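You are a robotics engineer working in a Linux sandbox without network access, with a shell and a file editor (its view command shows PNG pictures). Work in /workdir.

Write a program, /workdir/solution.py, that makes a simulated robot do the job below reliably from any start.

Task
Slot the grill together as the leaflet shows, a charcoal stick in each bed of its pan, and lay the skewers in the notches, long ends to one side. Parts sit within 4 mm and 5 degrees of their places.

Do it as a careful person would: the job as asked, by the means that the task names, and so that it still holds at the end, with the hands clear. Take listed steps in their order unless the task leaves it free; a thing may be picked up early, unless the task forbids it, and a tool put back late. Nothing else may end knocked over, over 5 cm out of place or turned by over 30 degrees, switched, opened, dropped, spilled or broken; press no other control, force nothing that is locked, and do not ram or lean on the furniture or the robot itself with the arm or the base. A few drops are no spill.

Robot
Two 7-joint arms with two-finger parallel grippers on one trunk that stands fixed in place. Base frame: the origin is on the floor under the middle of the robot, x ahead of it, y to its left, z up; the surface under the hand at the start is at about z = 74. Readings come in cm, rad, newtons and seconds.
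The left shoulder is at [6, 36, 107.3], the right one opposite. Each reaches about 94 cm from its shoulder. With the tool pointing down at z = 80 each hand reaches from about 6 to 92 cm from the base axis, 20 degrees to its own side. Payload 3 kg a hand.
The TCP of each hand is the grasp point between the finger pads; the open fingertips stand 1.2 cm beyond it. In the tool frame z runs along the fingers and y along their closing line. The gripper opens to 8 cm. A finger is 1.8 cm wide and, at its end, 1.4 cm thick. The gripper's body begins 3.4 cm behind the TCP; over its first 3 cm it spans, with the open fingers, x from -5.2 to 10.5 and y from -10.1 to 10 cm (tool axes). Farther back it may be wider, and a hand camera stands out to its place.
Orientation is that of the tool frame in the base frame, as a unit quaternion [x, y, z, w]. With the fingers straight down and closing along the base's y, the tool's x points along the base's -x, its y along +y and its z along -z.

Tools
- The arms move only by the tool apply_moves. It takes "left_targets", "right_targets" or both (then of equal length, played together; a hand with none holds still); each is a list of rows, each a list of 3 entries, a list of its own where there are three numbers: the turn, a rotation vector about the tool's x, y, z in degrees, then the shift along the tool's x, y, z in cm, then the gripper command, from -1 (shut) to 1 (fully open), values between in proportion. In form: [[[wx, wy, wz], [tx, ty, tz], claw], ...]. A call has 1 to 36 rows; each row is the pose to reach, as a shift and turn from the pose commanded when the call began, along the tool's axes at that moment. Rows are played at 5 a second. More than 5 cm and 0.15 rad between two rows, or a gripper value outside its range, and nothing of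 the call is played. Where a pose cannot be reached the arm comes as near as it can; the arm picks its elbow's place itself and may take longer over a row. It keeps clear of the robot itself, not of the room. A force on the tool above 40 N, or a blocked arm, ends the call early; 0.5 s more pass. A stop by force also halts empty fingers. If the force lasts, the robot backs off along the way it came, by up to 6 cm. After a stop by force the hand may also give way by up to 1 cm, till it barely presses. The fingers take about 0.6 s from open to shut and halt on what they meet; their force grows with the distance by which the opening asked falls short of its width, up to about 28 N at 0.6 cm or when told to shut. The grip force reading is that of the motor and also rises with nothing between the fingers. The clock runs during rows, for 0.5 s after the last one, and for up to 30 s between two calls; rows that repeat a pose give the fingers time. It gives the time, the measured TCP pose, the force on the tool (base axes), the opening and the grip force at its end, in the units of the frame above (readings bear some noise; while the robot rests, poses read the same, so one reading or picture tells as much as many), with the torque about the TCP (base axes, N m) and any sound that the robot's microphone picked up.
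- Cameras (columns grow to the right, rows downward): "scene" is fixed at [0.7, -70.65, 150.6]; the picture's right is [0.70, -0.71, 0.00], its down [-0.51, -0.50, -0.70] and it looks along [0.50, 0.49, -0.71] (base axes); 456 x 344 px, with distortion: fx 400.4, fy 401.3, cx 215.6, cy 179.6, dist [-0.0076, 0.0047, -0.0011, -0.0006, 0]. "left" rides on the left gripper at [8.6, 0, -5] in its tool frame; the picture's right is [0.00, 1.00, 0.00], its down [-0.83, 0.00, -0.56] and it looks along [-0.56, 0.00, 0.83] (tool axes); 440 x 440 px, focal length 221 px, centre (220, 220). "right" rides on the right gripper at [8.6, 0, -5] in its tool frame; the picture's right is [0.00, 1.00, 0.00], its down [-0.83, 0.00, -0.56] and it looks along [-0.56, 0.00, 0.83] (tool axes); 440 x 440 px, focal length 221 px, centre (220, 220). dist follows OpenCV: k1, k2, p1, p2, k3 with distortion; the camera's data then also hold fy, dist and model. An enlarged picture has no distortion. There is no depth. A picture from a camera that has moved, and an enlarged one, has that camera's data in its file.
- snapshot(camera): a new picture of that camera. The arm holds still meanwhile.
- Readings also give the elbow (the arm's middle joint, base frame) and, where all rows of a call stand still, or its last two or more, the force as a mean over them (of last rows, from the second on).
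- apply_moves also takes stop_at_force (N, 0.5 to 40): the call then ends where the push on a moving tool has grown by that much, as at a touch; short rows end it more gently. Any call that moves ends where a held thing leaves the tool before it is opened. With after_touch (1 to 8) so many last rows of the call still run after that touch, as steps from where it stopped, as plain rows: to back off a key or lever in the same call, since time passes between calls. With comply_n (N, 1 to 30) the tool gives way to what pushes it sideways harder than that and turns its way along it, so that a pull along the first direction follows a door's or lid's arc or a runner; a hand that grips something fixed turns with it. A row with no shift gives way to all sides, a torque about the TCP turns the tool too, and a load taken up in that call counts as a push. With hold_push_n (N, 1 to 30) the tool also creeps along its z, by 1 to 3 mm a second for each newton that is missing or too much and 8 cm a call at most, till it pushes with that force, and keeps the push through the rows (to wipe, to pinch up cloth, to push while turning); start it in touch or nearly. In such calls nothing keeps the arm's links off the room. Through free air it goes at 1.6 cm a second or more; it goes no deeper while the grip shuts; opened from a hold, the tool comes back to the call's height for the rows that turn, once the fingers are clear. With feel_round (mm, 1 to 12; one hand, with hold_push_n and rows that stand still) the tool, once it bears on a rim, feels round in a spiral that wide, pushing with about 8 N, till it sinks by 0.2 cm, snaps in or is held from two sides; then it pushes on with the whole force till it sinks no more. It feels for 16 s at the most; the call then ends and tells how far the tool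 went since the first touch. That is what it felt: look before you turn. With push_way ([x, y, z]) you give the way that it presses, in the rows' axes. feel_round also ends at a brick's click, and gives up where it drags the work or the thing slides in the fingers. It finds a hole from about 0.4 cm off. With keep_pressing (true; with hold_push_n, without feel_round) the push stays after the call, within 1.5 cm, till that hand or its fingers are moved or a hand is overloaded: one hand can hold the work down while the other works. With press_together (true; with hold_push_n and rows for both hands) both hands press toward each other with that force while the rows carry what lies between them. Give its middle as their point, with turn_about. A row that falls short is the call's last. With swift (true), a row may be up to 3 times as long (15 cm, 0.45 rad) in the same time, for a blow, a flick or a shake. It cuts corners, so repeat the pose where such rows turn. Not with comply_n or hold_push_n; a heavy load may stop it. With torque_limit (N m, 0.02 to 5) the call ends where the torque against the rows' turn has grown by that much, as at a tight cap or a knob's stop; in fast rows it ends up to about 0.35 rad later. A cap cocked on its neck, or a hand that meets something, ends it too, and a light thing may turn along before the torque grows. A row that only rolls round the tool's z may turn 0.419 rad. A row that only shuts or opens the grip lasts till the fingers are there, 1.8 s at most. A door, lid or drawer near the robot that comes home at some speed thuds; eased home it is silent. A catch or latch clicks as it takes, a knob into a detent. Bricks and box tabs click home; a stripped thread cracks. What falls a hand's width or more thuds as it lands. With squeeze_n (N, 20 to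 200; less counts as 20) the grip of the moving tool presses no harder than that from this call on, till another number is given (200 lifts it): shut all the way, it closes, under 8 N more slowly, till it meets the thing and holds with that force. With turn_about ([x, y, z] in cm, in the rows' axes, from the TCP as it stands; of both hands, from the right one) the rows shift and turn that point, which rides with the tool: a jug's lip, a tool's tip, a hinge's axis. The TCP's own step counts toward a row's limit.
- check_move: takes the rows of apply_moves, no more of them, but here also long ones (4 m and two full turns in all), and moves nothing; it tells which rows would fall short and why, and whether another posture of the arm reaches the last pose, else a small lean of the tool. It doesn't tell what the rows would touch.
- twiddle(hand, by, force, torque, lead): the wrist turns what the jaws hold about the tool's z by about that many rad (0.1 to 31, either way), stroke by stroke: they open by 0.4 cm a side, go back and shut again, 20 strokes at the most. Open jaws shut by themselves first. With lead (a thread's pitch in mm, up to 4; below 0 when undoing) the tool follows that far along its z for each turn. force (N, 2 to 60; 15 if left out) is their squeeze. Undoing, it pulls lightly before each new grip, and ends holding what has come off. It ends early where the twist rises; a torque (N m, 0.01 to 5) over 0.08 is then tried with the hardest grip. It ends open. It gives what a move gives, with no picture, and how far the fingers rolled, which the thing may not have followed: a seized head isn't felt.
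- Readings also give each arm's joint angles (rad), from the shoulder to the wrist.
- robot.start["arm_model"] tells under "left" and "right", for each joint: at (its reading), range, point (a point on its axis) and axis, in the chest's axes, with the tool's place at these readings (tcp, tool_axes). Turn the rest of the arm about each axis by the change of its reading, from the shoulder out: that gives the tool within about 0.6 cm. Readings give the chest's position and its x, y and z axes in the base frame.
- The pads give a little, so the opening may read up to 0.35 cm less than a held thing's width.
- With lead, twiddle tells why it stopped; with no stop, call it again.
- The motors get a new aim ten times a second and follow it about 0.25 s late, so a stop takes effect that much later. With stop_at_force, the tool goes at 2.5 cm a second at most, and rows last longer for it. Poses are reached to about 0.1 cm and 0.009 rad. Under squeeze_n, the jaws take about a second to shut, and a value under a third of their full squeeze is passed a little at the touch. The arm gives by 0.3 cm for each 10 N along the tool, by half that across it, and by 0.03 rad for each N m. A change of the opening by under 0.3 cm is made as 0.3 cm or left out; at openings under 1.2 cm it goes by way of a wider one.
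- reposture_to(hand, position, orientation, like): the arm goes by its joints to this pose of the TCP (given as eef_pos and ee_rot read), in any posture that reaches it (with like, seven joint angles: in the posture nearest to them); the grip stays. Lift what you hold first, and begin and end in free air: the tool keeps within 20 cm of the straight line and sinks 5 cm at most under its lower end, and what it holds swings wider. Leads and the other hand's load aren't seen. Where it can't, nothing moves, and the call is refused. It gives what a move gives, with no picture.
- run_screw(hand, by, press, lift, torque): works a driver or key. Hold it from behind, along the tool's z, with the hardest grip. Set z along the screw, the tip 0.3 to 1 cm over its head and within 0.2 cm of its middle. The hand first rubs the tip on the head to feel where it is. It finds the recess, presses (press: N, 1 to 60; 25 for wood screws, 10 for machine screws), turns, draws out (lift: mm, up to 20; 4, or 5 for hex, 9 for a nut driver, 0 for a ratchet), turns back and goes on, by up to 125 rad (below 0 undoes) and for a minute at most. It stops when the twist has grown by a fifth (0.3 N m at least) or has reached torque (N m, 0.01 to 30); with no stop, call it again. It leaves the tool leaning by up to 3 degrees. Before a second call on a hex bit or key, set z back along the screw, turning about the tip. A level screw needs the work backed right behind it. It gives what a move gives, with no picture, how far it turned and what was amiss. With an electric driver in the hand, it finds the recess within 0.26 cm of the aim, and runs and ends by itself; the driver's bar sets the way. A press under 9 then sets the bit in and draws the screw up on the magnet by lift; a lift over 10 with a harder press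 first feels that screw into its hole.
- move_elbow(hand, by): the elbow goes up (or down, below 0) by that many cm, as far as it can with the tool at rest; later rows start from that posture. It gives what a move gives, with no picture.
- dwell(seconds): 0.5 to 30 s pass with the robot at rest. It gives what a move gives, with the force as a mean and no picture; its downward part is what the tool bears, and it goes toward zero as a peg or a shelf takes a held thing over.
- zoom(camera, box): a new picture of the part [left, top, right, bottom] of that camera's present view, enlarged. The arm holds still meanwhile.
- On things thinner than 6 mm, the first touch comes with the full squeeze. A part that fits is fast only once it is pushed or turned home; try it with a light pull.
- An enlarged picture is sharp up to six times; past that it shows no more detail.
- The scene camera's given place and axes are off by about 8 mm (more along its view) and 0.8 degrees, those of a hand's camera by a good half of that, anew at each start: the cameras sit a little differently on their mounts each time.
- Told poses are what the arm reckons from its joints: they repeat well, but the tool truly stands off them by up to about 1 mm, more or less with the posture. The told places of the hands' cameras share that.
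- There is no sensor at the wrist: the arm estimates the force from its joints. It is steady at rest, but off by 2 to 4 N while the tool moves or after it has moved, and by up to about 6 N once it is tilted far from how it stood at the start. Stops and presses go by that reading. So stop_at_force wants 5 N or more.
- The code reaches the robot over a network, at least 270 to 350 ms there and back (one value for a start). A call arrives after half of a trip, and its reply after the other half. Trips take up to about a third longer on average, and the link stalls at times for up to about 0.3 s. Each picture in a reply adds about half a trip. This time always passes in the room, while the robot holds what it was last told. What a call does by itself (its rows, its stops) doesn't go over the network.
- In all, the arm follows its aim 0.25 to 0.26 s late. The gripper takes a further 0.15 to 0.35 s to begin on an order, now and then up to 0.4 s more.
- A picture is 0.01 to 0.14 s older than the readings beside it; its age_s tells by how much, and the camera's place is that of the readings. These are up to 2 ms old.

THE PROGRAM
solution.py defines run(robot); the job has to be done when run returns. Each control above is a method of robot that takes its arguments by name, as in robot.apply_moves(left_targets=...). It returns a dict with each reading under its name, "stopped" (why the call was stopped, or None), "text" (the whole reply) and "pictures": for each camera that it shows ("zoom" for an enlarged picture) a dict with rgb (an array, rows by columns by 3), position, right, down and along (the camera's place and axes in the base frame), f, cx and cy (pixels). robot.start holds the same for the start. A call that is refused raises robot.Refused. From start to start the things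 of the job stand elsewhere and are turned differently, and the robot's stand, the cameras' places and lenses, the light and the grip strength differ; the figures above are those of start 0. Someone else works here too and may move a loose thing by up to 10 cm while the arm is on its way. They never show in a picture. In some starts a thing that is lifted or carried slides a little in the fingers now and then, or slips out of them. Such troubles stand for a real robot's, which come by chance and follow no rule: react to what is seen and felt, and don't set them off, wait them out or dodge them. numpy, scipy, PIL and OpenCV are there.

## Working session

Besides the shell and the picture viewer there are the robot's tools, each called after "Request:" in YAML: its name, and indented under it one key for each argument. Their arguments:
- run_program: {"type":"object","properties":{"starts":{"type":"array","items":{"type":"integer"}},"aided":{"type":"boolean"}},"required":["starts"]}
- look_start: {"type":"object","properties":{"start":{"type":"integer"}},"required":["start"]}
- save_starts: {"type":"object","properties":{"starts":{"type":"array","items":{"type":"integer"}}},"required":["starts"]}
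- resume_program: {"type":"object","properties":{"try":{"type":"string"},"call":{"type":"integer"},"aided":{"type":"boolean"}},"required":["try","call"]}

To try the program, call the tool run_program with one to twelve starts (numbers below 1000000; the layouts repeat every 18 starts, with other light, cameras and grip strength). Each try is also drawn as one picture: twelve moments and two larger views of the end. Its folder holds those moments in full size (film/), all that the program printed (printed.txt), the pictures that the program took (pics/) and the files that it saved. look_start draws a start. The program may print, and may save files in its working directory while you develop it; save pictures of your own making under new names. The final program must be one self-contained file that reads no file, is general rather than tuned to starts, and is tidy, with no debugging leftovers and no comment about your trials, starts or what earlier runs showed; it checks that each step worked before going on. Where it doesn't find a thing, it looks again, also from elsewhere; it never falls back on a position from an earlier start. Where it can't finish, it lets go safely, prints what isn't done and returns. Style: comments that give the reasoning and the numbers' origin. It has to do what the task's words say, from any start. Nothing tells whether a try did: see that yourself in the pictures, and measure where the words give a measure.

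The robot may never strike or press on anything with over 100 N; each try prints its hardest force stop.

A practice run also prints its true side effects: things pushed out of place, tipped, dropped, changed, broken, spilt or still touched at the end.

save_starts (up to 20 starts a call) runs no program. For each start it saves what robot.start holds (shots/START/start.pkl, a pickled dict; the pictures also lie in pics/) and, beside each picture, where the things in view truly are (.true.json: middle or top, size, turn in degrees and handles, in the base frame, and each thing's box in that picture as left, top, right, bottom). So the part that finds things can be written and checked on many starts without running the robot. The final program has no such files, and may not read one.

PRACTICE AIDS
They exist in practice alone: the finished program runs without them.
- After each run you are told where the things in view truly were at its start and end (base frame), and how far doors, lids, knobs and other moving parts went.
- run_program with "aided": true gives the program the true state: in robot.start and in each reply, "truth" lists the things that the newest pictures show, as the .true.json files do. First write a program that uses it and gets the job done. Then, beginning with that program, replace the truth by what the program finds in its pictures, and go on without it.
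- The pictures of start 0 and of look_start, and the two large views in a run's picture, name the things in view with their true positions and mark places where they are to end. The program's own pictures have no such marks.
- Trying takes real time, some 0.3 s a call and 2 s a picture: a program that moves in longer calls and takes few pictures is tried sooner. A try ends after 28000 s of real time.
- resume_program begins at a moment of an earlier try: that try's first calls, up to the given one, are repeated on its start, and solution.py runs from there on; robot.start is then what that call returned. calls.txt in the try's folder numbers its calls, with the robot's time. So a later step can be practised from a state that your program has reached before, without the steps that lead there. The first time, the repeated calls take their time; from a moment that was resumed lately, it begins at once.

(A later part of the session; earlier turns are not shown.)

```bash
cd /workdir; cat src/c_view.py src/d_world.py
```

```text
# ---------------------------------------------------------------- pictures

# Colours as ranges of lightness, red over green, and green over blue. All three are logarithms
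# relative to the table's wood in the same camera, which cancels exposure and colour cast.
COLOURS = {
    "wood": ((-0.6, 0.4), (-0.08, 0.07), (-0.14, 0.13)),
    "black": ((-9, -0.66), (-0.3, 0.04), (-0.5, -0.08)),
    "grey": ((-0.7, 0.8), (-0.24, -0.05), (-0.4, -0.16)),
    "white": ((-0.2, 0.8), (-0.24, -0.05), (-0.45, -0.16)),
    "brown": ((-9, -0.1), (0.06, 9), (-0.3, 9)),
    "meat": ((-0.6, 9), (0.03, 9), (-0.4, -0.08)),
    "stalk": ((-0.45, 9), (-0.32, -0.1), (-0.13, 9)),
    "green": ((-9, 0.1), (-9, -0.19), (-0.28, 9)),
}
COLOUR_SOFTNESS = 0.2, 0.04, 0.06


def tints(logs):
    return np.stack([logs.mean(-1), logs[..., 0] - logs[..., 1], logs[..., 1] - logs[..., 2]], -1)


def wood_colour(views):
    """The commonest warm colour of the table in front of the robot, as logarithms."""
    spots = lattice(np.arange(45, 85), np.arange(-45, 50), TABLE)
    logs = np.log(np.vstack([view.sample(view.rgb, spots)[0][view.frames(view.project(spots))]
                             for view in views]) + 4)
    warmth = logs[:, 0] - logs[:, 2]
    colour = np.median(logs[warmth > np.median(warmth)], 0)
    for _ in range(8):
        weights = np.exp(-0.5 * np.square(tints(logs - colour) / COLOUR_SOFTNESS).sum(1))
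        colour = weights @ logs / weights.sum()
    return colour


class View:
    """A picture with the pose of its camera (x right, y down, z along the view)."""

    def __init__(self, picture, camera, hand=join([]), wood=None):
        self.rgb = np.asarray(picture["rgb"], np.float32)
        self.focal = picture["f"]
        self.centre = np.array([picture["cx"], picture["cy"]]) - 0.5
        self.size = np.array(self.rgb.shape[1::-1])
        self.camera = camera
        self.hand = hand
        self.wood = wood
        self.maps = {}
        # The root evens out the grain and brings up edges in dark places.
        self.tones = np.sqrt(self.rgb * 255)

    @property
    def eye(self):
        return self.camera[:3, 3]

    def project(self, points):
        local = (points - self.eye) @ self.camera[:3, :3]
        return local[..., :2] / np.maximum(local[..., 2:], 0.5) * self.focal + self.centre

    def frames(self, pixels, margin=0):
        return ((pixels >= margin) & (pixels <= self.size - 1 - margin)).all(-1)

    def at_height(self, pixels, height):
        rays = np.c_[(pixels - self.centre) / self.focal, np.ones(len(pixels))]
        rays = rays @ self.camera[:3, :3].T
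        return self.eye + rays * (height - self.eye[2]) / np.minimum(rays[:, 2:], -0.01)

    def sample(self, image, points):
        """The image's values where the points appear, and which of them are in the picture."""
        pixels = self.project(points)
        columns, rows = np.moveaxis(np.clip(pixels + 0.5, 0, self.size - 1).astype(int), -1, 0)
        return image[rows, columns], self.frames(pixels)

    def colour_map(self, colour):
        """How well each pixel has that colour, from 0 to 1."""
        if colour not in self.maps:
            tint = tints(np.log(cv2.GaussianBlur(self.rgb, (0, 0), 0.6) + 4) - self.wood)
            low, high = np.transpose(COLOURS[colour])
            inside = np.minimum(tint - low, high - tint) / COLOUR_SOFTNESS + 0.5
            self.maps[colour] = np.clip(inside, 0, 1).prod(2).astype(np.float32)
        return self.maps[colour]

    def uncovered(self, solid):
        """The pixels that show neither the solid nor the camera's own hand."""
        mask = np.ones(self.rgb.shape[:2], np.uint8)
        boxes = carry(join([solid, self.hand]), CUBE)
        for corners in boxes[((boxes - self.eye) @ self.camera[:3, 2]).max(1) > 0.5]:
            outline = cv2.convexHull(np.rint(self.project(corners)).astype(np.int32))
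            cv2.fillConvexPoly(mask, outline, 0)
        return cv2.erode(mask, None)

    def visible_edges(self, pose, edges, solid, most=500):
        """Those edge samples of a thing at pose that this view shows past the solid."""
        placed = carry_edges(pose, edges)
        sight = unit(self.eye - placed[:, :3])
        facing = (placed[:, 6:12].reshape(-1, 2, 3) * sight[:, None]).sum(2) > 0
        shown = np.where(placed[:, 12] > 0, facing.any(1), facing.sum(1) == 1)
        shown &= abs((sight * placed[:, 3:6]).sum(1)) < 0.97
        shown &= self.frames(self.project(placed[:, :3]), 5)
        shown[shown] = ~hidden(placed[shown, :3], self.eye, join([solid, self.hand]))
        chosen = np.flatnonzero(shown)
        return edges[chosen[np.linspace(0, len(chosen) - 1, min(most, len(chosen))).astype(int)]]

    def contrast_across(self, pose, edges, reach):
        """For each edge sample: the contrast at half-pixel offsets across its picture, out to
        reach, and how many pixels it moves that way for each unit of a step of the pose."""
        def pixels_at(step):
            return self.project(carry(pose @ steps_to_poses(step), edges[:, :3]))

        pixels = pixels_at(np.zeros(6))
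        along = unit(self.project(carry(pose, edges[:, :3] + 0.01 * edges[:, 3:6])) - pixels)
        across = along[:, ::-1] * [-1, 1]
        rates = ((pixels_at(0.01 * np.eye(6)) - pixels) * across).sum(2).T / 0.01
        offsets = np.arange(-2 * reach - 6, 2 * reach + 7) / 2
        line = pixels[:, None] + offsets[:, None] * across[:, None]
        tones = sum(cv2.remap(self.tones, (line + k * along[:, None]).astype(np.float32), None,
                              cv2.INTER_LINEAR, borderMode=cv2.BORDER_REPLICATE)
                    for k in (-2, -1, 0, 1, 2)) / 5
        slope = gaussian_filter1d(tones, 1.6, axis=1, order=1)[:, 6:-6]
        return 2 * norm(slope, axis=2), rates


def best_step(contrast, rates, spread, prior, rng):
    """The step that puts most edge samples on contrast, by a search from blurred to sharp."""
    merit = np.log(contrast / (contrast + 6) + 1e-3)
    middle, rows = contrast.shape[1] // 2, np.arange(len(rates))
    steps = np.vstack([np.zeros(6), rng.normal(size=(3000, 6)) * spread])
    for blur in (6, 4, 2.5, 1.5, 1, 0.6):
        # Peaks are widened, not averaged: an average would favour cluttered places.
        bell = -np.square(np.arange(-int(5 * blur), int(5 * blur) + 1) / 2 / blur) / 2
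        widened = np.exp(grey_dilation(merit, structure=bell[None]))
        columns = np.clip(np.rint(2 * steps @ rates.T).astype(int) + middle, 0, 2 * middle)
        score = widened[rows, columns].mean(1) - 0.001 * prior(steps)
        best = steps[np.argsort(-score)[:100]]
        scatter = inv(rates.T @ rates / len(rates) / (0.35 * blur) ** 2 + np.diag(4 / spread ** 2))
        jitter = rng.normal(size=(1400, 6)) @ np.linalg.cholesky(scatter).T
        steps = np.vstack([best, np.repeat(best, 14, 0) + jitter])
    return best[0]


def nearest_peaks(contrast):
    """The offset in pixels of each row's likeliest peak, and whether it has one."""
    middle = contrast.shape[1] // 2
    before, here, after = contrast[:, :-2], contrast[:, 1:-1], contrast[:, 2:]
    offsets = np.arange(1 - middle, middle) / 2
    merit = ((here >= before) & (here > after)) * np.sqrt(here) * np.exp(-offsets ** 2 / 6)
    at = np.arange(len(contrast)), merit.argmax(1)
    bend = np.minimum(before[at] - 2 * here[at] + after[at], -1e-6)
    # A contrast of 3 is about twice what the grain of a plain surface gives.
    found = (merit[at] > 0) & (here[at] > 3)
    return (offsets[at[1]] + 0.25 * (before[at] - after[at]) / bend) * found, found


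def fit_edges(pose, spread, sights):
    """Fits a model to pictures. spread is the doubt about pose, as a step in its own axes;
    sights(pose) gives the views with the edge samples that each shows.

    Returns the pose and the share of the samples that lie on an edge of the picture.
    """
    first, spread, rng = pose, np.maximum(spread, 1e-3), np.random.default_rng(0)

    def measure(reach):
        parts = [view.contrast_across(pose, edges, reach) for view, edges in seen if len(edges)]
        return [np.vstack(column) for column in zip(*parts)]

    for scale in (1, 0.4, 0, 0, 0):
        seen = sights(pose)
        if sum(len(edges) for _, edges in seen) < 12:
            return first, 0.0
        gone = step_between(first, pose)
        contrast, rates = measure(4)
        if scale:
            reach = np.clip(3 * scale * np.percentile(norm(rates * spread, axis=1), 90), 6, 80)
            step = best_step(*measure(int(reach)), scale * spread,
                             lambda steps: (((gone + steps) / spread) ** 2).sum(1), rng)
        else:
            offsets, found = nearest_peaks(contrast)
            step = np.zeros(6)
            for _ in range(6):
                # Cauchy weights; neighbouring samples share their errors, hence the 0.2.
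                weights = 0.2 * found / (0.5 + (offsets - rates @ step) ** 2)
                normal = rates.T @ (rates * weights[:, None]) + np.diag(spread ** -2.0)
                step = np.linalg.solve(normal, rates.T @ (weights * offsets) - gone / spread ** 2)
        pose = pose @ steps_to_poses(step)
    return pose, np.mean(found & (abs(offsets - rates @ step) < 1))


def colour_share(colour, points, views, masks, doubt=1e-6):
    """How well points have a colour, as the mean of the views that show them, and how many do.
    With doubt, a point counts for less the fewer views show it."""
    total = count = 0
    for view, mask in zip(views, masks):
        value, framed = view.sample(np.where(mask, view.colour_map(colour), -1), points)
        shown = framed & (value >= 0)
        total, count = total + value * shown, count + shown
    return total / (count + doubt), count


def likeness(shape, poses, views, masks):
    """How well the pictures have the shape's colours at each of these poses; 1 at the most."""
    score = sum(weight * colour_share(colour, carry(poses, points), views, masks, 0.2)[0].mean(-1)
                for colour, weight, points in shape.patches)
    return score / sum(max(weight, 0) for _, weight, _ in shape.patches)


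def likeliest_pose(shape, rests, views, masks, allowed, rng):
    """Searches for a shape that lies as one of the rests, shifted and turned on the table.

    Guesses put a point of its first patch on a pixel of that colour; the best ones are bred.
    """
    colour, _, points = shape.patches[0]
    guesses = []
    for rest, (view, mask) in itertools.product(rests, zip(views, masks)):
        pixels = np.argwhere(view.colour_map(colour) * mask > 0.5)[:, ::-1]
        if len(pixels):
            count = 60000 // (len(rests) * len(views))
            poses = spin(rng.uniform(0, 360, count)) @ rest
            anchors = carry(poses, rng.choice(points, (count, 1)))[:, 0]
            spots = view.at_height(rng.choice(pixels, count), anchors[:, 2:])
            poses[:, :3, 3] += spots - anchors
            agreed = colour_share(colour, spots, views, masks)[0] > 0.4
            guesses.append(poses[agreed & allowed(poses[:, :3, 3])])
    poses = rng.permutation(join(guesses))[:12000]
    if not len(poses):
        return None
    degrees_per_cm = 57 / norm(shape.corners, axis=1).max()
    for scatter in (1.2, 0.8, 0.5, 0.3, 0.15, 0):
        best = poses[np.argsort(-likeness(shape, poses, views, masks))[:150]]
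        steps = rng.normal(size=(1500, 6)) * scatter * np.array([1, 1, 0, 0, 0, degrees_per_cm])
        poses = np.repeat(best, 10, 0)
        poses[:, :3, :3] = steps_to_poses(steps)[:, :3, :3] @ poses[:, :3, :3]
        poses[:, :3, 3] += steps[:, :3]
        poses = join([best, poses[allowed(poses[:, :3, 3])]])
    return best[0]


# The hand camera as the robot's description gives it, in the tool frame.
CAMERA_MOUNT = shift(8.6, 0, -5) @ turn(y=-34.2) @ turn(z=90)
# Edges of a finger that this camera sees (x, y outward from the pad's face, z), and the palm's.
FINGER_EDGES = [
    ((1.09, 0.06, -0.574), (1.113, 0.672, -0.591)), ((1.036, 0.807, -0.45), (1.033, 0.811, 0.8)),
    ((0.776, 0.108, 1.122), (0.891, 0.718, 1.047)), ((1.024, 1.295, -0.45), (1.012, 1.295, 0.749)),
    ((-0.628, 0.076, -0.567), (-0.618, 0.578, -0.585)),
    ((1.047, 1.466, -0.661), (1.172, 2.246, -2.024)),
    ((-0.709, 0.717, -0.669), (-0.781, 1.186, -1.476)),
    ((1.186, 2.35, -2.254), (1.166, 2.357, -3.003))]
PALM_EDGE = (1.645, -5, -3.377), (1.645, 5, -3.377)


def true_mount(pictures):
    """Where a hand camera sits in the tool frame, from (picture, opening) pairs of the fingers."""
    seen = []
    for picture, opening in pictures:
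        lines = [(np.array(line) + [0, opening / 2, 0]) * [1, side, 1]
                 for line in FINGER_EDGES for side in (1, -1)]
        edges = np.vstack([edge(*line, spacing=norm(line[1] - line[0]) / 8) for line in lines]
                          + [edge(*PALM_EDGE, spacing=0.25)])
        seen.append((View(picture, np.eye(4)), carry_edges(inv(CAMERA_MOUNT), edges)))

    def sights(pose):
        return [(view, edges[view.frames(view.project(carry(pose, edges[:, :3])), 5)])
                for view, edges in seen]

    # The description has the mounts off by a good half of 8 mm and 0.8 degrees, most along the view.
    error, support = max((fit_edges(shift(z=depth), [0.35, 0.35, 0.45, 0.3, 0.3, 0.3], sights)
                          for depth in (-0.8, 0, 0.8)), key=lambda fit: fit[1])
    return CAMERA_MOUNT @ inv(error), support


# ---------------------------------------------------------------- what stands where

class Thing:
    """A shape at a pose. It rides with its parent (the base, the holder or a hand), if any."""

    def __init__(self, shape, pose, parent=None):
        self.shape, self.parent = shape, parent
        self.pose = pose

    @property
    def pose(self):
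        return self.parent.pose @ self.local if self.parent else self.local

    @pose.setter
    def pose(self, pose):
        self.local = inv(self.parent.pose) @ pose if self.parent else pose

    @property
    def solid(self):
        return self.pose @ self.shape.solid

    def attach(self, parent):
        pose = self.pose
        self.parent = parent
        self.pose = pose


def assembled(shape, parts):
    """One shape of a thing and of the (shape, pose) parts that ride with it."""
    members = [(shape, np.eye(4))] + parts
    return Shape(shape.name, join([pose @ member.solid for member, pose in members]),
                 np.vstack([carry_edges(pose, member.edges) for member, pose in members]),
                 [(colour, weight, carry(pose, points)) for member, pose in members
                  for colour, weight, points in member.patches],
                 join([pose @ member.core for member, pose in members]))


def levelled(pose):
    """The pose rolled about its x until its y is level."""
    return pose @ turn(x=-np.degrees(np.arctan2(pose[2, 1], pose[2, 2])))


def resting(*heights):
    return [shift(z=TABLE + height) for height in heights]


def lying_spread(shape):
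    """The doubt about a thing that was seen lying there; a skewer may lean on the board's edge."""
    if shape is SKEWER:
        return [0.4, 0.3, 0.3, 0.01, 2.5, 2]
    return [0.4, 0.4, 0.02 if shape is STICK else 0.1, 0.1, 0.1, 40 / np.ptp(shape.corners[:, 0])]


# What the job has: shape, count, and how high its frame is on the table (or on the skewer board).
# Large things come first, since what is found is left out of the later searches.
INVENTORY = [(BASE, 1, resting(0)), (LEAFLET, 1, resting(0)), (HOLDER, 1, resting(0)),
             (PAN, 1, resting(0)), (SKEWER, 7, resting(1.1, 2.1)), (TRAY, 1, resting(0)),
             (STICK, 4, resting(1.5))]
TABLE_SOLID = box((0, 130), 100, (TABLE - 5, TABLE))


class World:
    """The things found so far, and the finding and measuring of them in pictures."""

    def __init__(self):
        self.things = []
        self.footholds = np.zeros((0, 2), np.float32)
        self.rng = np.random.default_rng(0)

    def all(self, shape):
        return [thing for thing in self.things if thing.shape is shape]

    @property
    def base(self):
        return next(iter(self.all(BASE)), None)

    def riders(self, thing):
        return [other for other in self.things if other.parent is thing]

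    def group(self, thing):
        return [thing, *self.riders(thing)]

    def solid(self, *without):
        """Everything but these things, their riders, and what is in a hand."""
        return join([thing.solid for thing in self.things
                     if thing not in without and thing.parent not in without
                     and not isinstance(thing.parent, Arm)])

    def whole(self, thing):
        return assembled(thing.shape, [(rider.shape, rider.local) for rider in self.riders(thing)])

    def inside_table(self, place):
        """How far a place lies inside the ring of places where things stood, all on the table."""
        outline = cv2.convexHull(self.footholds)
        return cv2.pointPolygonTest(outline, (float(place[0]), float(place[1])), True)

    def fit(self, shape, pose, spread, views, others):
        """The pose that fits the pictures' edges, and the share of the edges that they show."""
        def sights(guess):
            solid = join([others, guess @ shape.core])
            return [(view, view.visible_edges(guess, shape.edges, solid, 900 // len(views)))
                    for view in views]

        pose, support = fit_edges(pose, np.array(spread, float), sights)
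        return levelled(pose) if shape.name == SKEWER.name else pose, support

    def sight(self, thing, views, spread):
        """The pose in which the views show a thing with its riders, or None if they do not."""
        guess = thing.pose
        if thing.parent is None and thing.shape is not SKEWER:
            guess = shift(*guess[:2, 3], TABLE + thing.shape.rest) @ spin(heading(guess[:3, 0]))
        loads = [other.solid for other in self.things
                 if isinstance(other.parent, Arm) and other is not thing]
        pose, support = self.fit(self.whole(thing), guess, spread, views,
                                 join([self.solid(thing), *loads]))
        return pose if support > 0.5 else None

    def measure(self, thing, views, spread):
        pose = self.sight(thing, views, spread)
        if pose is None:
            raise Trouble(f"the {thing.shape.name} is not where it should be")
        thing.pose = pose

    def search(self, shape, rests, views, *without):
        """The pose of a shape among the things not yet known, or None."""
        others = self.solid(*without)
        masks = [view.uncovered(self.solid(*without, *self.all(TRAY))) for view in views]
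        refuted = []

        def allowed(places):
            # Nearer than 22 cm stands the robot itself.
            ahead = (places[:, 0] > 22) & (norm(places[:, :2], axis=1) < 130)
            return np.all([ahead, *(norm(places - place, axis=1) > 3 for place in refuted)], 0)

        for _ in range(3):
            guess = likeliest_pose(shape, rests, views, masks, allowed, self.rng)
            if guess is None:
                break
            pose, support = self.fit(shape, guess, lying_spread(shape), views, others)
            like = likeness(shape, pose, views, masks)
            if min(like, support) > 0.45 and like + support > 1.15:
                return pose
            refuted.append(guess[:3, 3])
        return None

    def take_stock(self, views):
        """Checks what is known and looks for what is not; returns the names of what is missing."""
        for thing in [thing for thing in self.things if thing.parent is None]:
            whole = self.whole(thing)
            if len(whole.edges):
                pose = self.sight(thing, views, lying_spread(thing.shape))
                if pose is None and self.riders(thing):
                    pose = self.search(whole, resting(0), views, thing)
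                if pose is not None:
                    thing.pose = pose
                elif not self.riders(thing):
                    self.things.remove(thing)
        missing = []
        for shape, count, rests in INVENTORY:
            parts = HOLDER_PLACES if shape is HOLDER else []
            while len(self.all(shape)) < count:
                pose = self.search(assembled(shape, parts) if parts else shape, rests, views)
                if pose is None:
                    missing.append(shape.name)
                    break
                thing = Thing(shape, pose)
                self.things += [thing] + [Thing(part, pose @ place, thing) for part, place in parts]
                # What is large stands on the table with all of its foot; a skewer may overhang.
                foot = thing.shape.corners * (0 if shape is SKEWER else 1)
                self.footholds = np.vstack([self.footholds, carry(pose, foot)[:, :2]], dtype=np.float32)
        return missing
```

```bash
cd /workdir; cat src/e_arm.py src/f_plan.py
```

```text
# ---------------------------------------------------------------- the arms

# The left arm's links from its wrist's middle, with x toward the hand, level, and toward the
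# elbow. y runs inward along the wrist's hinge, to the side from which the forearm holds it.
WRIST_LINK = box((0, 9), 4.6, 4.6)
WRIST = box(5, (-4.8, 13), 5)
FOREARM = join([box((0, 24), (3, 13), 4.5, turn(y=-12)), box((22, 44), 6, (-11, 6), turn(y=-12))])


class Arm:
    """One arm with its gripper and its camera. pose is where its tool stands."""

    def __init__(self, robot, side):
        self.robot, self.side = robot, side
        self.outward = 1 if side == "left" else -1
        self.shoulder = np.array([6, 36 * self.outward, 107.3])
        self.mount, self.wood, self.held, self.grip = CAMERA_MOUNT, None, None, None
        self.pose = self.read(robot.start)
        self.gap = 8

    def read(self, reply):
        """Notes the opening in a reply and returns the tool's pose in it."""
        self.opening = reply[f"{self.side}_opening"]
        pose = shift(*reply[f"{self.side}_eef_pos"])
        pose[:3, :3] = Rotation.from_quat(reply[f"{self.side}_ee_rot"]).as_matrix()
        return pose

    def joints(self, poses):
        """Wrist and elbow for these tool poses, the elbow being up.

        By the arm's model, the wrist lies 20.7 behind the TCP and 8.8 beside the tool's axis, and
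        the upper arm and the forearm are 32.66 and 39.28 long.
        """
        axis, back = poses[..., :3, 2], self.shoulder - poses[..., :3, 3]
        wrist = poses[..., :3, 3] - 20.7 * axis + 8.8 * unit(back - axis * dot(back, axis)[..., None])
        span = norm(wrist - self.shoulder, axis=-1, keepdims=True)
        ahead = (wrist - self.shoulder) / span
        along = np.minimum((span ** 2 + 32.66 ** 2 - 39.28 ** 2) / (2 * span), 32.66)
        rise = np.sqrt(np.maximum(32.66 ** 2 - along ** 2, 0))
        return wrist, self.shoulder + along * ahead + rise * unit(UP - ahead * ahead[..., 2:])

    def polar(self, poses):
        """Poses as azimuth, radius and height from the shoulder, the tool's tilt about the radius
        and across it, and its twist. Straight lines in these keep the wrist in its range."""
        offset = poses[..., :3, 3] - self.shoulder
        local = spin(-heading(offset)) @ poses @ DOWN
        axis = local[..., :3, 2]
        tilt = unit(np.cross(UP, axis)) * np.degrees(np.arccos(np.clip(axis[..., 2:], -1, 1)))
        twist = heading((steps_to_poses(np.concatenate([0 * tilt, -tilt], -1)) @ local)[..., :3, 0])
        # The last joint turns by 164 degrees either way from a twist of 45 degrees inward.
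        middle = -45 * self.outward
        return np.stack([heading(offset), norm(offset[..., :2], axis=-1), offset[..., 2],
                         tilt[..., 0], tilt[..., 1], (twist - middle + 180) % 360 - 180 + middle], -1)

    def from_polar(self, polar):
        return (shift(*self.shoulder) @ spin(polar[..., 0])
                @ steps_to_poses(polar[..., [1, 1, 2, 3, 4, 4]] * [1, 0, 1, 1, 1, 0])
                @ spin(polar[..., 5]) @ DOWN)

    def between(self, start, end, shares):
        first, last = self.polar(np.array([start, end]))
        return self.from_polar(first + np.multiply.outer(shares, last - first))

    def strain(self, poses):
        """0 for poses in easy reach, rising toward the arm's limits, and infinite past them."""
        wrist, elbow = self.joints(poses)
        span, polar = norm(wrist - self.shoulder, axis=-1), self.polar(poses)
        bend = np.degrees(np.arccos(np.clip(dot(unit(wrist - elbow), poses[..., :3, 2]), -1, 1)))
        twist = abs(polar[..., 5] + 45 * self.outward) + abs(polar[..., 3])
        # The joints' ranges let the wrist come 21.3 to 71.9 from the shoulder.
        # Far across the chest, the arm would get in the way of the other one.
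        room = np.stack([(71.6 - span) / 1.5, (span - 22.5) / 3, (bend - 10) / 15, (156 - twist) / 15,
                         (72 + polar[..., 0] * self.outward) / 15])
        return np.where(room < 0, np.inf, np.maximum(1 - room, 0) ** 2).sum(0)

    def solid(self, poses, gap, loaded=True):
        """The arm at all of these poses, with what it holds."""
        poses = np.reshape(poses, (-1, 4, 4))
        wrist, elbow = self.joints(poses)
        load = self.held.local @ self.held.shape.solid if self.held and loaded else join([])
        hinge = np.cross(poses[:, :3, 2], wrist - elbow)
        mirror = np.diag([1, self.outward, 1, 1])
        to_hand = (poses @ shift(z=-20.7))[:, :3, 3] - wrist
        return join([swept(poses, join([hand_solid(gap), box(4.5, 4.5, (-26, -10)), load])),
                     swept(frames(wrist, to_hand, np.cross(poses[:, :3, 2], to_hand)), WRIST_LINK),
                     swept(frames(wrist, np.cross(hinge, UP), hinge), mirror @ WRIST),
                     swept(frames(wrist, elbow - wrist, hinge), mirror @ FOREARM)])

    def play(self, poses, **options):
        rows = [[step[3:].tolist(), step[:3].tolist(), self.gap / 4 - 1]
                for step in (step_between(self.pose, pose) for pose in poses)]
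        reply = self.robot.apply_moves(**{f"{self.side}_targets": rows}, **options)
        measured = self.read(reply)
        # The readings scatter by more than the arm misses its aim, so the aim is kept if it is near.
        self.pose = poses[-1] if close(poses[-1], measured, 0.15, 0.5) else measured
        return reply["stopped"]

    def move(self, goal, gently=False):
        """Goes to the goal, easing in and out. A gentle move ends at a touch; returns whether the
        tool got there, which any other move has to."""
        stride, swing = (0.6, 2) if gently else (4.5, 8)
        probe = self.between(self.pose, goal, np.linspace(0, 1, 21))
        steps = np.array([step_between(*pair) for pair in zip(probe, probe[1:])])
        effort = 20 * max(norm(steps[:, :3], axis=1).max() / stride,
                          norm(steps[:, 3:], axis=1).max() / swing)
        calls = int(effort / 21) + 1
        # The eased profile peaks at 1.5 times its mean speed.
        shares = np.linspace(0, 1, int(1.5 * effort / calls) + 4)[1:]
        shares = shares ** 2 * (3 - 2 * shares)
        start = self.pose
        for call in range(calls):
            # The force reading is off by up to 4 N in motion; twice that is a real touch.
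            stopped = self.play(self.between(start, goal, (call + shares) / calls),
                                **({"stop_at_force": 8} if gently else {}))
            if stopped:
                break
        if self.held and self.opening < self.grip.width / 2:
            raise Trouble(f"the {self.held.shape.name} slipped out of the fingers")
        if gently:
            return close(self.pose, goal, 0.35, 2)
        if stopped or not close(self.pose, goal, 1, 4):
            raise Trouble(f"the {self.side} arm did not get where it was sent")
        return True

    def set_gap(self, gap):
        self.gap = gap
        self.play([self.pose] * 2)

    def picture(self, window=None):
        if window is None:
            return self.robot.snapshot(camera=self.side)["pictures"][self.side]
        return self.robot.zoom(camera=self.side, box=list(map(float, window)))["pictures"]["zoom"]

    def look(self, in_the_way=join([]), at=None):
        """A view through the hand's camera, enlarged round the points at, if any."""
        window = None
        if at is not None:
            local = carry(inv(self.pose @ self.mount), at)
            pixels = 220 + 221 * local[:, :2] / local[:, 2:]
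            half = min(220, np.ptp(pixels, axis=0).max() / 2 + 15)
            middle = np.clip((pixels.min(0) + pixels.max(0)) / 2, half, 440 - half)
            window = np.r_[middle - half, middle + half]
        picture = self.picture(window)
        camera = shift(*picture["position"])
        camera[:3, :3] = Rotation.from_matrix(
            np.transpose([picture["right"], picture["down"], picture["along"]])).as_matrix()
        self.pose = camera @ inv(CAMERA_MOUNT)
        fingers_and_palm = self.pose @ hand_solid(self.opening)[:7]
        return View(picture, self.pose @ self.mount, join([fingers_and_palm, in_the_way]), self.wood)

    def calibrate(self):
        """Finds the camera's true mount from pictures of the open and the shut fingers."""
        pictures = []
        for gap, windows in ((0, [(130, 260, 310, 440)]),
                             (8, [(0, 260, 180, 440), (260, 260, 440, 440)])):
            self.set_gap(gap)
            pictures += [(self.picture(window), self.opening) for window in windows]
        mount, support = true_mount(pictures)
        if support > 0.7:
            self.mount = mount

    def camera_at(self, x, y, z, yaw, pitch):
        """The tool pose that puts the camera there; y and yaw count toward this arm's side."""
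        return (shift(x, y * self.outward, z) @ turn(z=yaw * self.outward) @ DOWN @ turn(y=pitch)
                @ shift(*-CAMERA_MOUNT[:3, 3]))


# ---------------------------------------------------------------- planning

# pick and hold are the tool's pose in the thing's frame as the fingers come and once they are shut.
# gap is the opening on the way, width the opening on the thing, cost how awkward the grip is.
Grip = namedtuple("Grip", "pick hold gap width cost")
Plan = namedtuple("Plan", "cost arm thing grip target")


def release_gap(grip):
    """Just enough to let go: in the pan's outer beds the fingers have no more room."""
    return max(grip.width + 0.5, 1.5)


def on_grill(tool):
    """Whether a tool that lets go in this pose does so on the grill, not on the table."""
    return tool[2, 3] > TABLE + 6


def grips(shape, spots, gap, width, back=0, pitches=(), rolls=(), skews=(), flipped=0):
    """Grips at spots, each (frame with y along the closing line, cost), with the TCP that far back.

    The hand may pitch about the closing line. It may also come rolled about a round thing or
    skewed to a light one, which then turns into line as the fingers shut.
    """
    found = []
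    for (spot, cost), flip, pitch, roll, skew in itertools.product(
            spots, (0, 1), *([0, *both(*angles)] for angles in (pitches, rolls, skews))):
        tool = turn(z=180 * flip) @ DOWN @ turn(y=pitch) @ shift(z=-back)
        if clearance(spot @ tool @ hand_solid(gap)[6:], shape.solid) > 0.15:
            found.append(Grip(spot @ turn(z=skew) @ turn(x=roll) @ tool, spot @ tool,
                              min(8, gap + abs(skew) * width / 60), width,
                              cost + flip * flipped + abs(pitch) / 8 + abs(roll) / 6 + abs(skew) / 5))
    return found


STALK_SPOTS = [(shift(6.3), 0), (shift(7.5), 0.7), (shift(9), 2.5), (shift(11), 5),
               (shift(-5.1) @ turn(z=180), 4)]
GRIPS = {
    # By a slotted block, across it.
    BASE: grips(BASE, [(shift(x, 0, 3.1) @ turn(z=90), 0) for x in SLOTS], 5.2, 3.6),
    # Plates by their faces, over their middle of mass and as deep as the palm allows.
    END_PLATE: grips(END_PLATE, [(shift(z=7), 0), (shift(z=7.3), 1)], 1.8, 0.28, pitches=(5, 10)),
    SIDE_PLATE: grips(SIDE_PLATE, [(shift(z=5.4), 0), (shift(z=6), 1)], 1.8, 0.28, pitches=(5, 10)),
    # By a long wall, with the fingertips just over the middle ridge.
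    PAN: grips(PAN, [(shift(0, y, z), cost) for y in both(3.85) for z, cost in ((2.5, 0), (2.7, 1))],
               2, 0.28, pitches=(5, 10)),
    # By its sides or, only to lay it down elsewhere, by its ends.
    STICK: grips(STICK, [(shift(x), abs(x)) for x in (0, 1.1, -1.1, 2.2, -2.2)], 5.2, 3.3, 0.62,
                 pitches=(8, 16, 23, 28, 33, 40), skews=(12, 25, 35))
    + grips(STICK, [(shift(y=y) @ turn(z=90), 2 + abs(y)) for y in (0, 0.8, -0.8)], 8, 6.5, 0.4,
            pitches=(10, 20, 30, 40)),
    # By the stalk, since the meat would keep a dent; best with the meat under the camera.
    SKEWER: [grip for gap, back, extra in ((2.6, 0.4, 0), (1.7, 0.7, 1.5))
             for grip in grips(SKEWER, [(spot, cost + extra) for spot, cost in STALK_SPOTS], gap, 0.7,
                               back, pitches=(8, 16, 25), rolls=(8, 16), skews=(15,), flipped=3)],
}
PLATES = END_PLATE, SIDE_PLATE
# From 8 cm short of a grip, the thing is in the middle of the hand camera's picture.
STAND_OFF = shift(z=-8)
# The room that a moving arm keeps; the survey's errors are a few mm.
MARGIN = 2
# Rather than follow a plan that costs more, the thing is laid down and taken anew.
EASY = 7


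def leaflet_steps(long_ends):
    """The parts in the leaflet's order, each with its places in the frame of the grill's base.

    The slots' floor is 1.6 high. The end plates' cut-outs are 7 above that and take the pan's tabs
    (2.1 above its bottom); their slits are 7.5 above it and meet those of the side plates (2.5).
    """
    return [(END_PLATE, [shift(x, 0, 1.6) @ turn(z=90) for x in SLOTS]),
            (PAN, [shift(z=6.5)]),
            (STICK, [shift(x, 0, 8.4) @ turn(z=90) for x in BEDS]),
            (SIDE_PLATE, [shift(0, y, 6.6) for y in SLITS]),
            (SKEWER, [shift(x, 0, 13.64) @ turn(z=90 * long_ends) for x in NOTCHES])]


def either_way(shape, pose):
    """The poses in which the shape fills the same place."""
    return pose @ spin([0] if shape is SKEWER else [0, 180])


class Planner:
    """Chooses grips, free spots, viewpoints and paths that are in reach and touch nothing."""

    def __init__(self, world, arms):
        self.world, self.arms = world, arms

    def crowding(self, arm, pose, gap, thing, support, reserved):
        """The cost of the hand's way to a grip or a release: it may come close to the table and
        to what supports the thing, and should keep away from all else."""
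        solid = arm.solid(pose @ np.array([shift(z=-back) for back in (0, 2, 4, 6, 8)]), gap, False)
        tight = join([TABLE_SOLID] + [other.solid for other in support if other is not thing])
        if clearance(solid, tight) < 0.04:
            return np.inf
        room = clearance(solid, join([self.world.solid(thing, *support), reserved]))
        return 4 * max(1.2 - room, 0) ** 2 if room > 0.25 else np.inf

    def taking(self, arm, thing, grip, reserved=join([])):
        on_board = self.world.all(TRAY) if thing.pose[2, 3] > TABLE + 1.7 else []
        support = self.world.group(thing.parent) if thing.parent else on_board
        return self.crowding(arm, thing.pose @ grip.pick, grip.gap, thing, support, reserved)

    def reaching(self, arm, drops):
        return arm.strain(drops) + arm.strain(shift(z=7) @ drops)

    def leaving(self, arm, thing, grip, drop):
        support = self.world.group(self.world.base) if on_grill(drop) else []
        return self.crowding(arm, drop, release_gap(grip), thing, support, join([]))

    def plan(self, things, targets, costs=0, limit=30, reserved=join([])):
        """The cheapest way, under limit, to bring one of these like things to one of the targets
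        (with their own costs) in one grip; or None."""
        options = []
        for thing, arm in itertools.product(things, self.arms):
            if arm.held is thing:
                options.append((0, arm, thing, arm.grip._replace(hold=inv(thing.local))))
            elif not isinstance(thing.parent, Arm):
                choice = GRIPS[thing.shape]
                picks = thing.pose @ np.array([grip.pick for grip in choice])
                strains = arm.strain(picks) + arm.strain(picks @ STAND_OFF)
                options += [(grip.cost + strain, arm, thing, grip)
                            for grip, strain in zip(choice, strains)]
        best = None
        for cost, arm, thing, grip in sorted(options, key=lambda option: option[0]):
            if cost + np.min(costs) >= limit:
                break
            drops = targets @ grip.hold
            # Other things being equal, the way is short and the wrist turns little.
            way = arm.polar(drops) - arm.polar(thing.pose @ grip.pick)
            totals = cost + costs + self.reaching(arm, drops) + abs(way) @ [2, 2, 0, 0, 0, 1] / 1000
            if totals.min() < limit and arm.held is not thing:
                totals += self.taking(arm, thing, grip, reserved)
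            for k in np.argsort(totals)[:20]:
                if totals[k] < limit:
                    total = totals[k] + self.leaving(arm, thing, grip, drops[k])
                    if total < limit:
                        best, limit = Plan(total, arm, thing, grip, targets[k]), total
        return best

    def walled_in(self, thing, reserved):
        """Whether a thing will be much harder to take once the reserved room is built up."""
        now = self.plan([thing], thing.pose[None])
        return bool(now) and not self.plan([thing], thing.pose[None], limit=max(now.cost + 2, 4),
                                           reserved=reserved)

    def free_spots(self, thing, reserved):
        """Poses in which a thing could lie on the table, each with a cost for want of room."""
        others = join([self.world.solid(thing), reserved])
        spots, costs = [], []
        for place in lattice(np.arange(30, 85, 3), np.arange(-51, 52, 3), TABLE + thing.shape.rest):
            inside = self.world.inside_table(place)
            if inside > 1 and clearance(box(1, 1, 1, shift(*place)), others) > 2:
                for spot in shift(*place) @ spin(np.arange(0, 360, 30)):
                    room = clearance(spot @ thing.shape.solid, others)
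                    if room > 2:
                        spots.append(spot)
                        costs.append(5 - room + max(5 - inside, 0) / 4)
        return stack(spots), np.array(costs)

    def detour(self, thing, targets, reserved):
        """A plan that lays a thing on a free spot from which it can be brought to a target."""
        spots, costs = self.free_spots(thing, reserved)
        # Only spots count from which an arm that gets to the target can take the thing plainly.
        choice = sorted(GRIPS[thing.shape], key=lambda grip: grip.cost)
        drops = swept(targets, stack(grip.hold for grip in choice if grip.cost < 3))
        costs = costs + norm(spots[:, :3, 3] - thing.pose[:3, 3], axis=1) / 30 + np.min(
            [arm.strain(spots @ choice[0].hold) + self.reaching(arm, drops).min() for arm in self.arms], 0)
        for _ in range(12):
            chosen = np.argsort(costs)[:400]
            plan = self.plan([thing], spots[chosen], costs[chosen]) if len(chosen) else None
            if not plan:
                break
            laid = Thing(thing.shape, plan.target)
            if (self.plan([laid], targets, limit=EASY, reserved=reserved)
                    and not self.walled_in(laid, reserved)):
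                return plan
            costs[norm(spots[:, :3, 3] - plan.target[:3, 3], axis=1) < 5] += 1.5
        return None

    def serves(self, arm, shape, place):
        """Whether the arm easily gets such a part to that place. Plates cannot be laid down for
        the other hand to take, so it has to reach one of them, too."""
        easy = [grip for grip in GRIPS[shape] if grip.cost < 1.1]
        strains = self.reaching(arm, swept(either_way(shape, place), stack(grip.hold for grip in easy)))
        if shape in PLATES:
            plates = stack(plate.pose for plate in self.world.all(shape))
            strains += arm.strain(swept(plates, stack(grip.pick for grip in easy))).min(initial=np.inf)
        return strains.min() < 1

    def workable(self, base_pose):
        return all(any(self.serves(arm, shape, base_pose @ place) for arm in self.arms)
                   for shape, places in leaflet_steps(self.long_ends(base_pose)) for place in places)

    def long_ends(self, base_pose):
        """The side of the base (along its y) that faces the arm nearest to the skewers."""
        skewers = np.mean([skewer.pose[:3, 3] for skewer in self.world.all(SKEWER)] or [UP], 0)
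        arm = min(self.arms, key=lambda arm: norm(arm.shoulder - skewers))
        return 1 if (arm.shoulder - base_pose[:3, 3]) @ base_pose[:3, 1] > 0 else -1

    def better_stands(self, base):
        """Poses close to the base's own in which all of the grill is in reach, with their costs."""
        others = self.world.solid(base)
        changes = lattice(np.arange(-15, 16, 1.5), np.arange(-15, 16, 1.5), np.arange(-90, 91, 10))
        # Its ends go 0.25 cm for each degree.
        costs = norm(changes * [1, 1, 0.25], axis=1) / 3
        found = []
        for k in np.argsort(costs):
            pose = shift(*changes[k, :2]) @ base.pose @ turn(z=changes[k, 2])
            room = clearance(pose @ BASE.solid, others)
            ends = carry(pose, lattice(both(13), both(6), 0))
            if room > 1 and min(map(self.world.inside_table, ends)) > 0 and self.workable(pose):
                found.append((pose, costs[k] + max(3 - room, 0)))
                if len(found) == 20:
                    break
        return stack(pose for pose, _ in found), np.array([cost for _, cost in found])

    def obstacles(self, arm):
        other, = (each for each in self.arms if each is not arm)
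        return join([TABLE_SOLID, self.world.solid(), other.solid(other.pose, other.gap)])

    def clear_of_all(self, arm, pose):
        """The pose raised till the arm and its load are free by the margin."""
        obstacles = self.obstacles(arm)
        return next((raised for raised in (shift(z=rise) @ pose for rise in np.arange(2, 12, 0.5))
                     if clearance(arm.solid(raised, arm.gap), obstacles) >= MARGIN), shift(z=12) @ pose)

    def within_reach(self, arm, pose, height):
        """The pose at that height, drawn in or pushed out as far as the arm's reach asks."""
        polar = arm.polar(pose)
        polar[2] = height - arm.shoulder[2]
        poses = arm.from_polar(polar + np.outer([0, *both(*range(1, 16))], np.eye(6)[1]))
        return poses[np.isfinite(arm.strain(poses)).argmax()]

    def path(self, arm, goal, lowest):
        """Waypoints up, across at the lowest clear height from lowest on, and down to the goal;
        none if there is no clear way."""
        obstacles = self.obstacles(arm)
        room = min(MARGIN, clearance(arm.solid([arm.pose, goal], arm.gap), obstacles)) - 0.3
        for height in np.arange(max(lowest, min(arm.pose[2, 3], goal[2, 3])), 124, 2.5):
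            tops = [self.within_reach(arm, end, max(height, end[2, 3])) for end in (arm.pose, goal)]
            points = [arm.pose, *tops, goal]
            legs = [arm.between(*pair, np.linspace(0, 1, count))
                    for pair, count in zip(zip(points, points[1:]), (8, 40, 8))]
            if all(clearance(arm.solid(leg, arm.gap), obstacles) >= room for leg in legs):
                return [end for start, end in zip(points, points[1:-1])
                        if not close(start, end, 0.3, 1) and not close(end, goal, 0.3, 1)] + [goal]
        return []

    def viewpoint(self, arm, thing, pose):
        """A pose from which the arm's camera has a free, slanting view of a plate's face."""
        obstacles, middle = self.obstacles(arm), (pose @ shift(z=4))[:3, 3]
        other, = (each for each in self.arms if each is not arm)
        points = carry(pose, thing.shape.edges[::8, :3])
        angles = lattice(np.arange(0, 360, 10), (28, 36, 45), (26, 32, 38, 44))
        # The camera looks 34 degrees off the fingers; the plate is to be 8 below the picture's middle.
        poses = np.array([shift(*middle) @ turn(z=azimuth) @ turn(y=elevation) @ shift(-distance)
                          @ turn(y=-elevation) @ DOWN @ turn(y=elevation - 48)
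                          @ shift(*-CAMERA_MOUNT[:3, 3]) for azimuth, elevation, distance in angles])
        eyes = (poses @ arm.mount)[:, :3, 3]
        facing = abs(unit(eyes - middle) @ pose[:3, 1])
        costs = arm.strain(poses) + 4 * (1 - facing) + angles[:, 2] / 30
        best, limit = None, 8
        for k in np.argsort(costs):
            if costs[k] >= limit:
                break
            solid = arm.solid(poses[k], arm.gap)
            if (clearance(solid, obstacles) > 3
                    and clearance(solid, other.solid([other.pose, shift(z=-8) @ other.pose], 8)) > 4):
                cost = costs[k] + 5 * hidden(points, eyes[k], obstacles).mean()
                if cost < limit and self.path(arm, poses[k], 0):
                    best, limit = poses[k], cost
        if best is None:
            raise Trouble(f"no place to see the {thing.shape.name} from")
        return best
```

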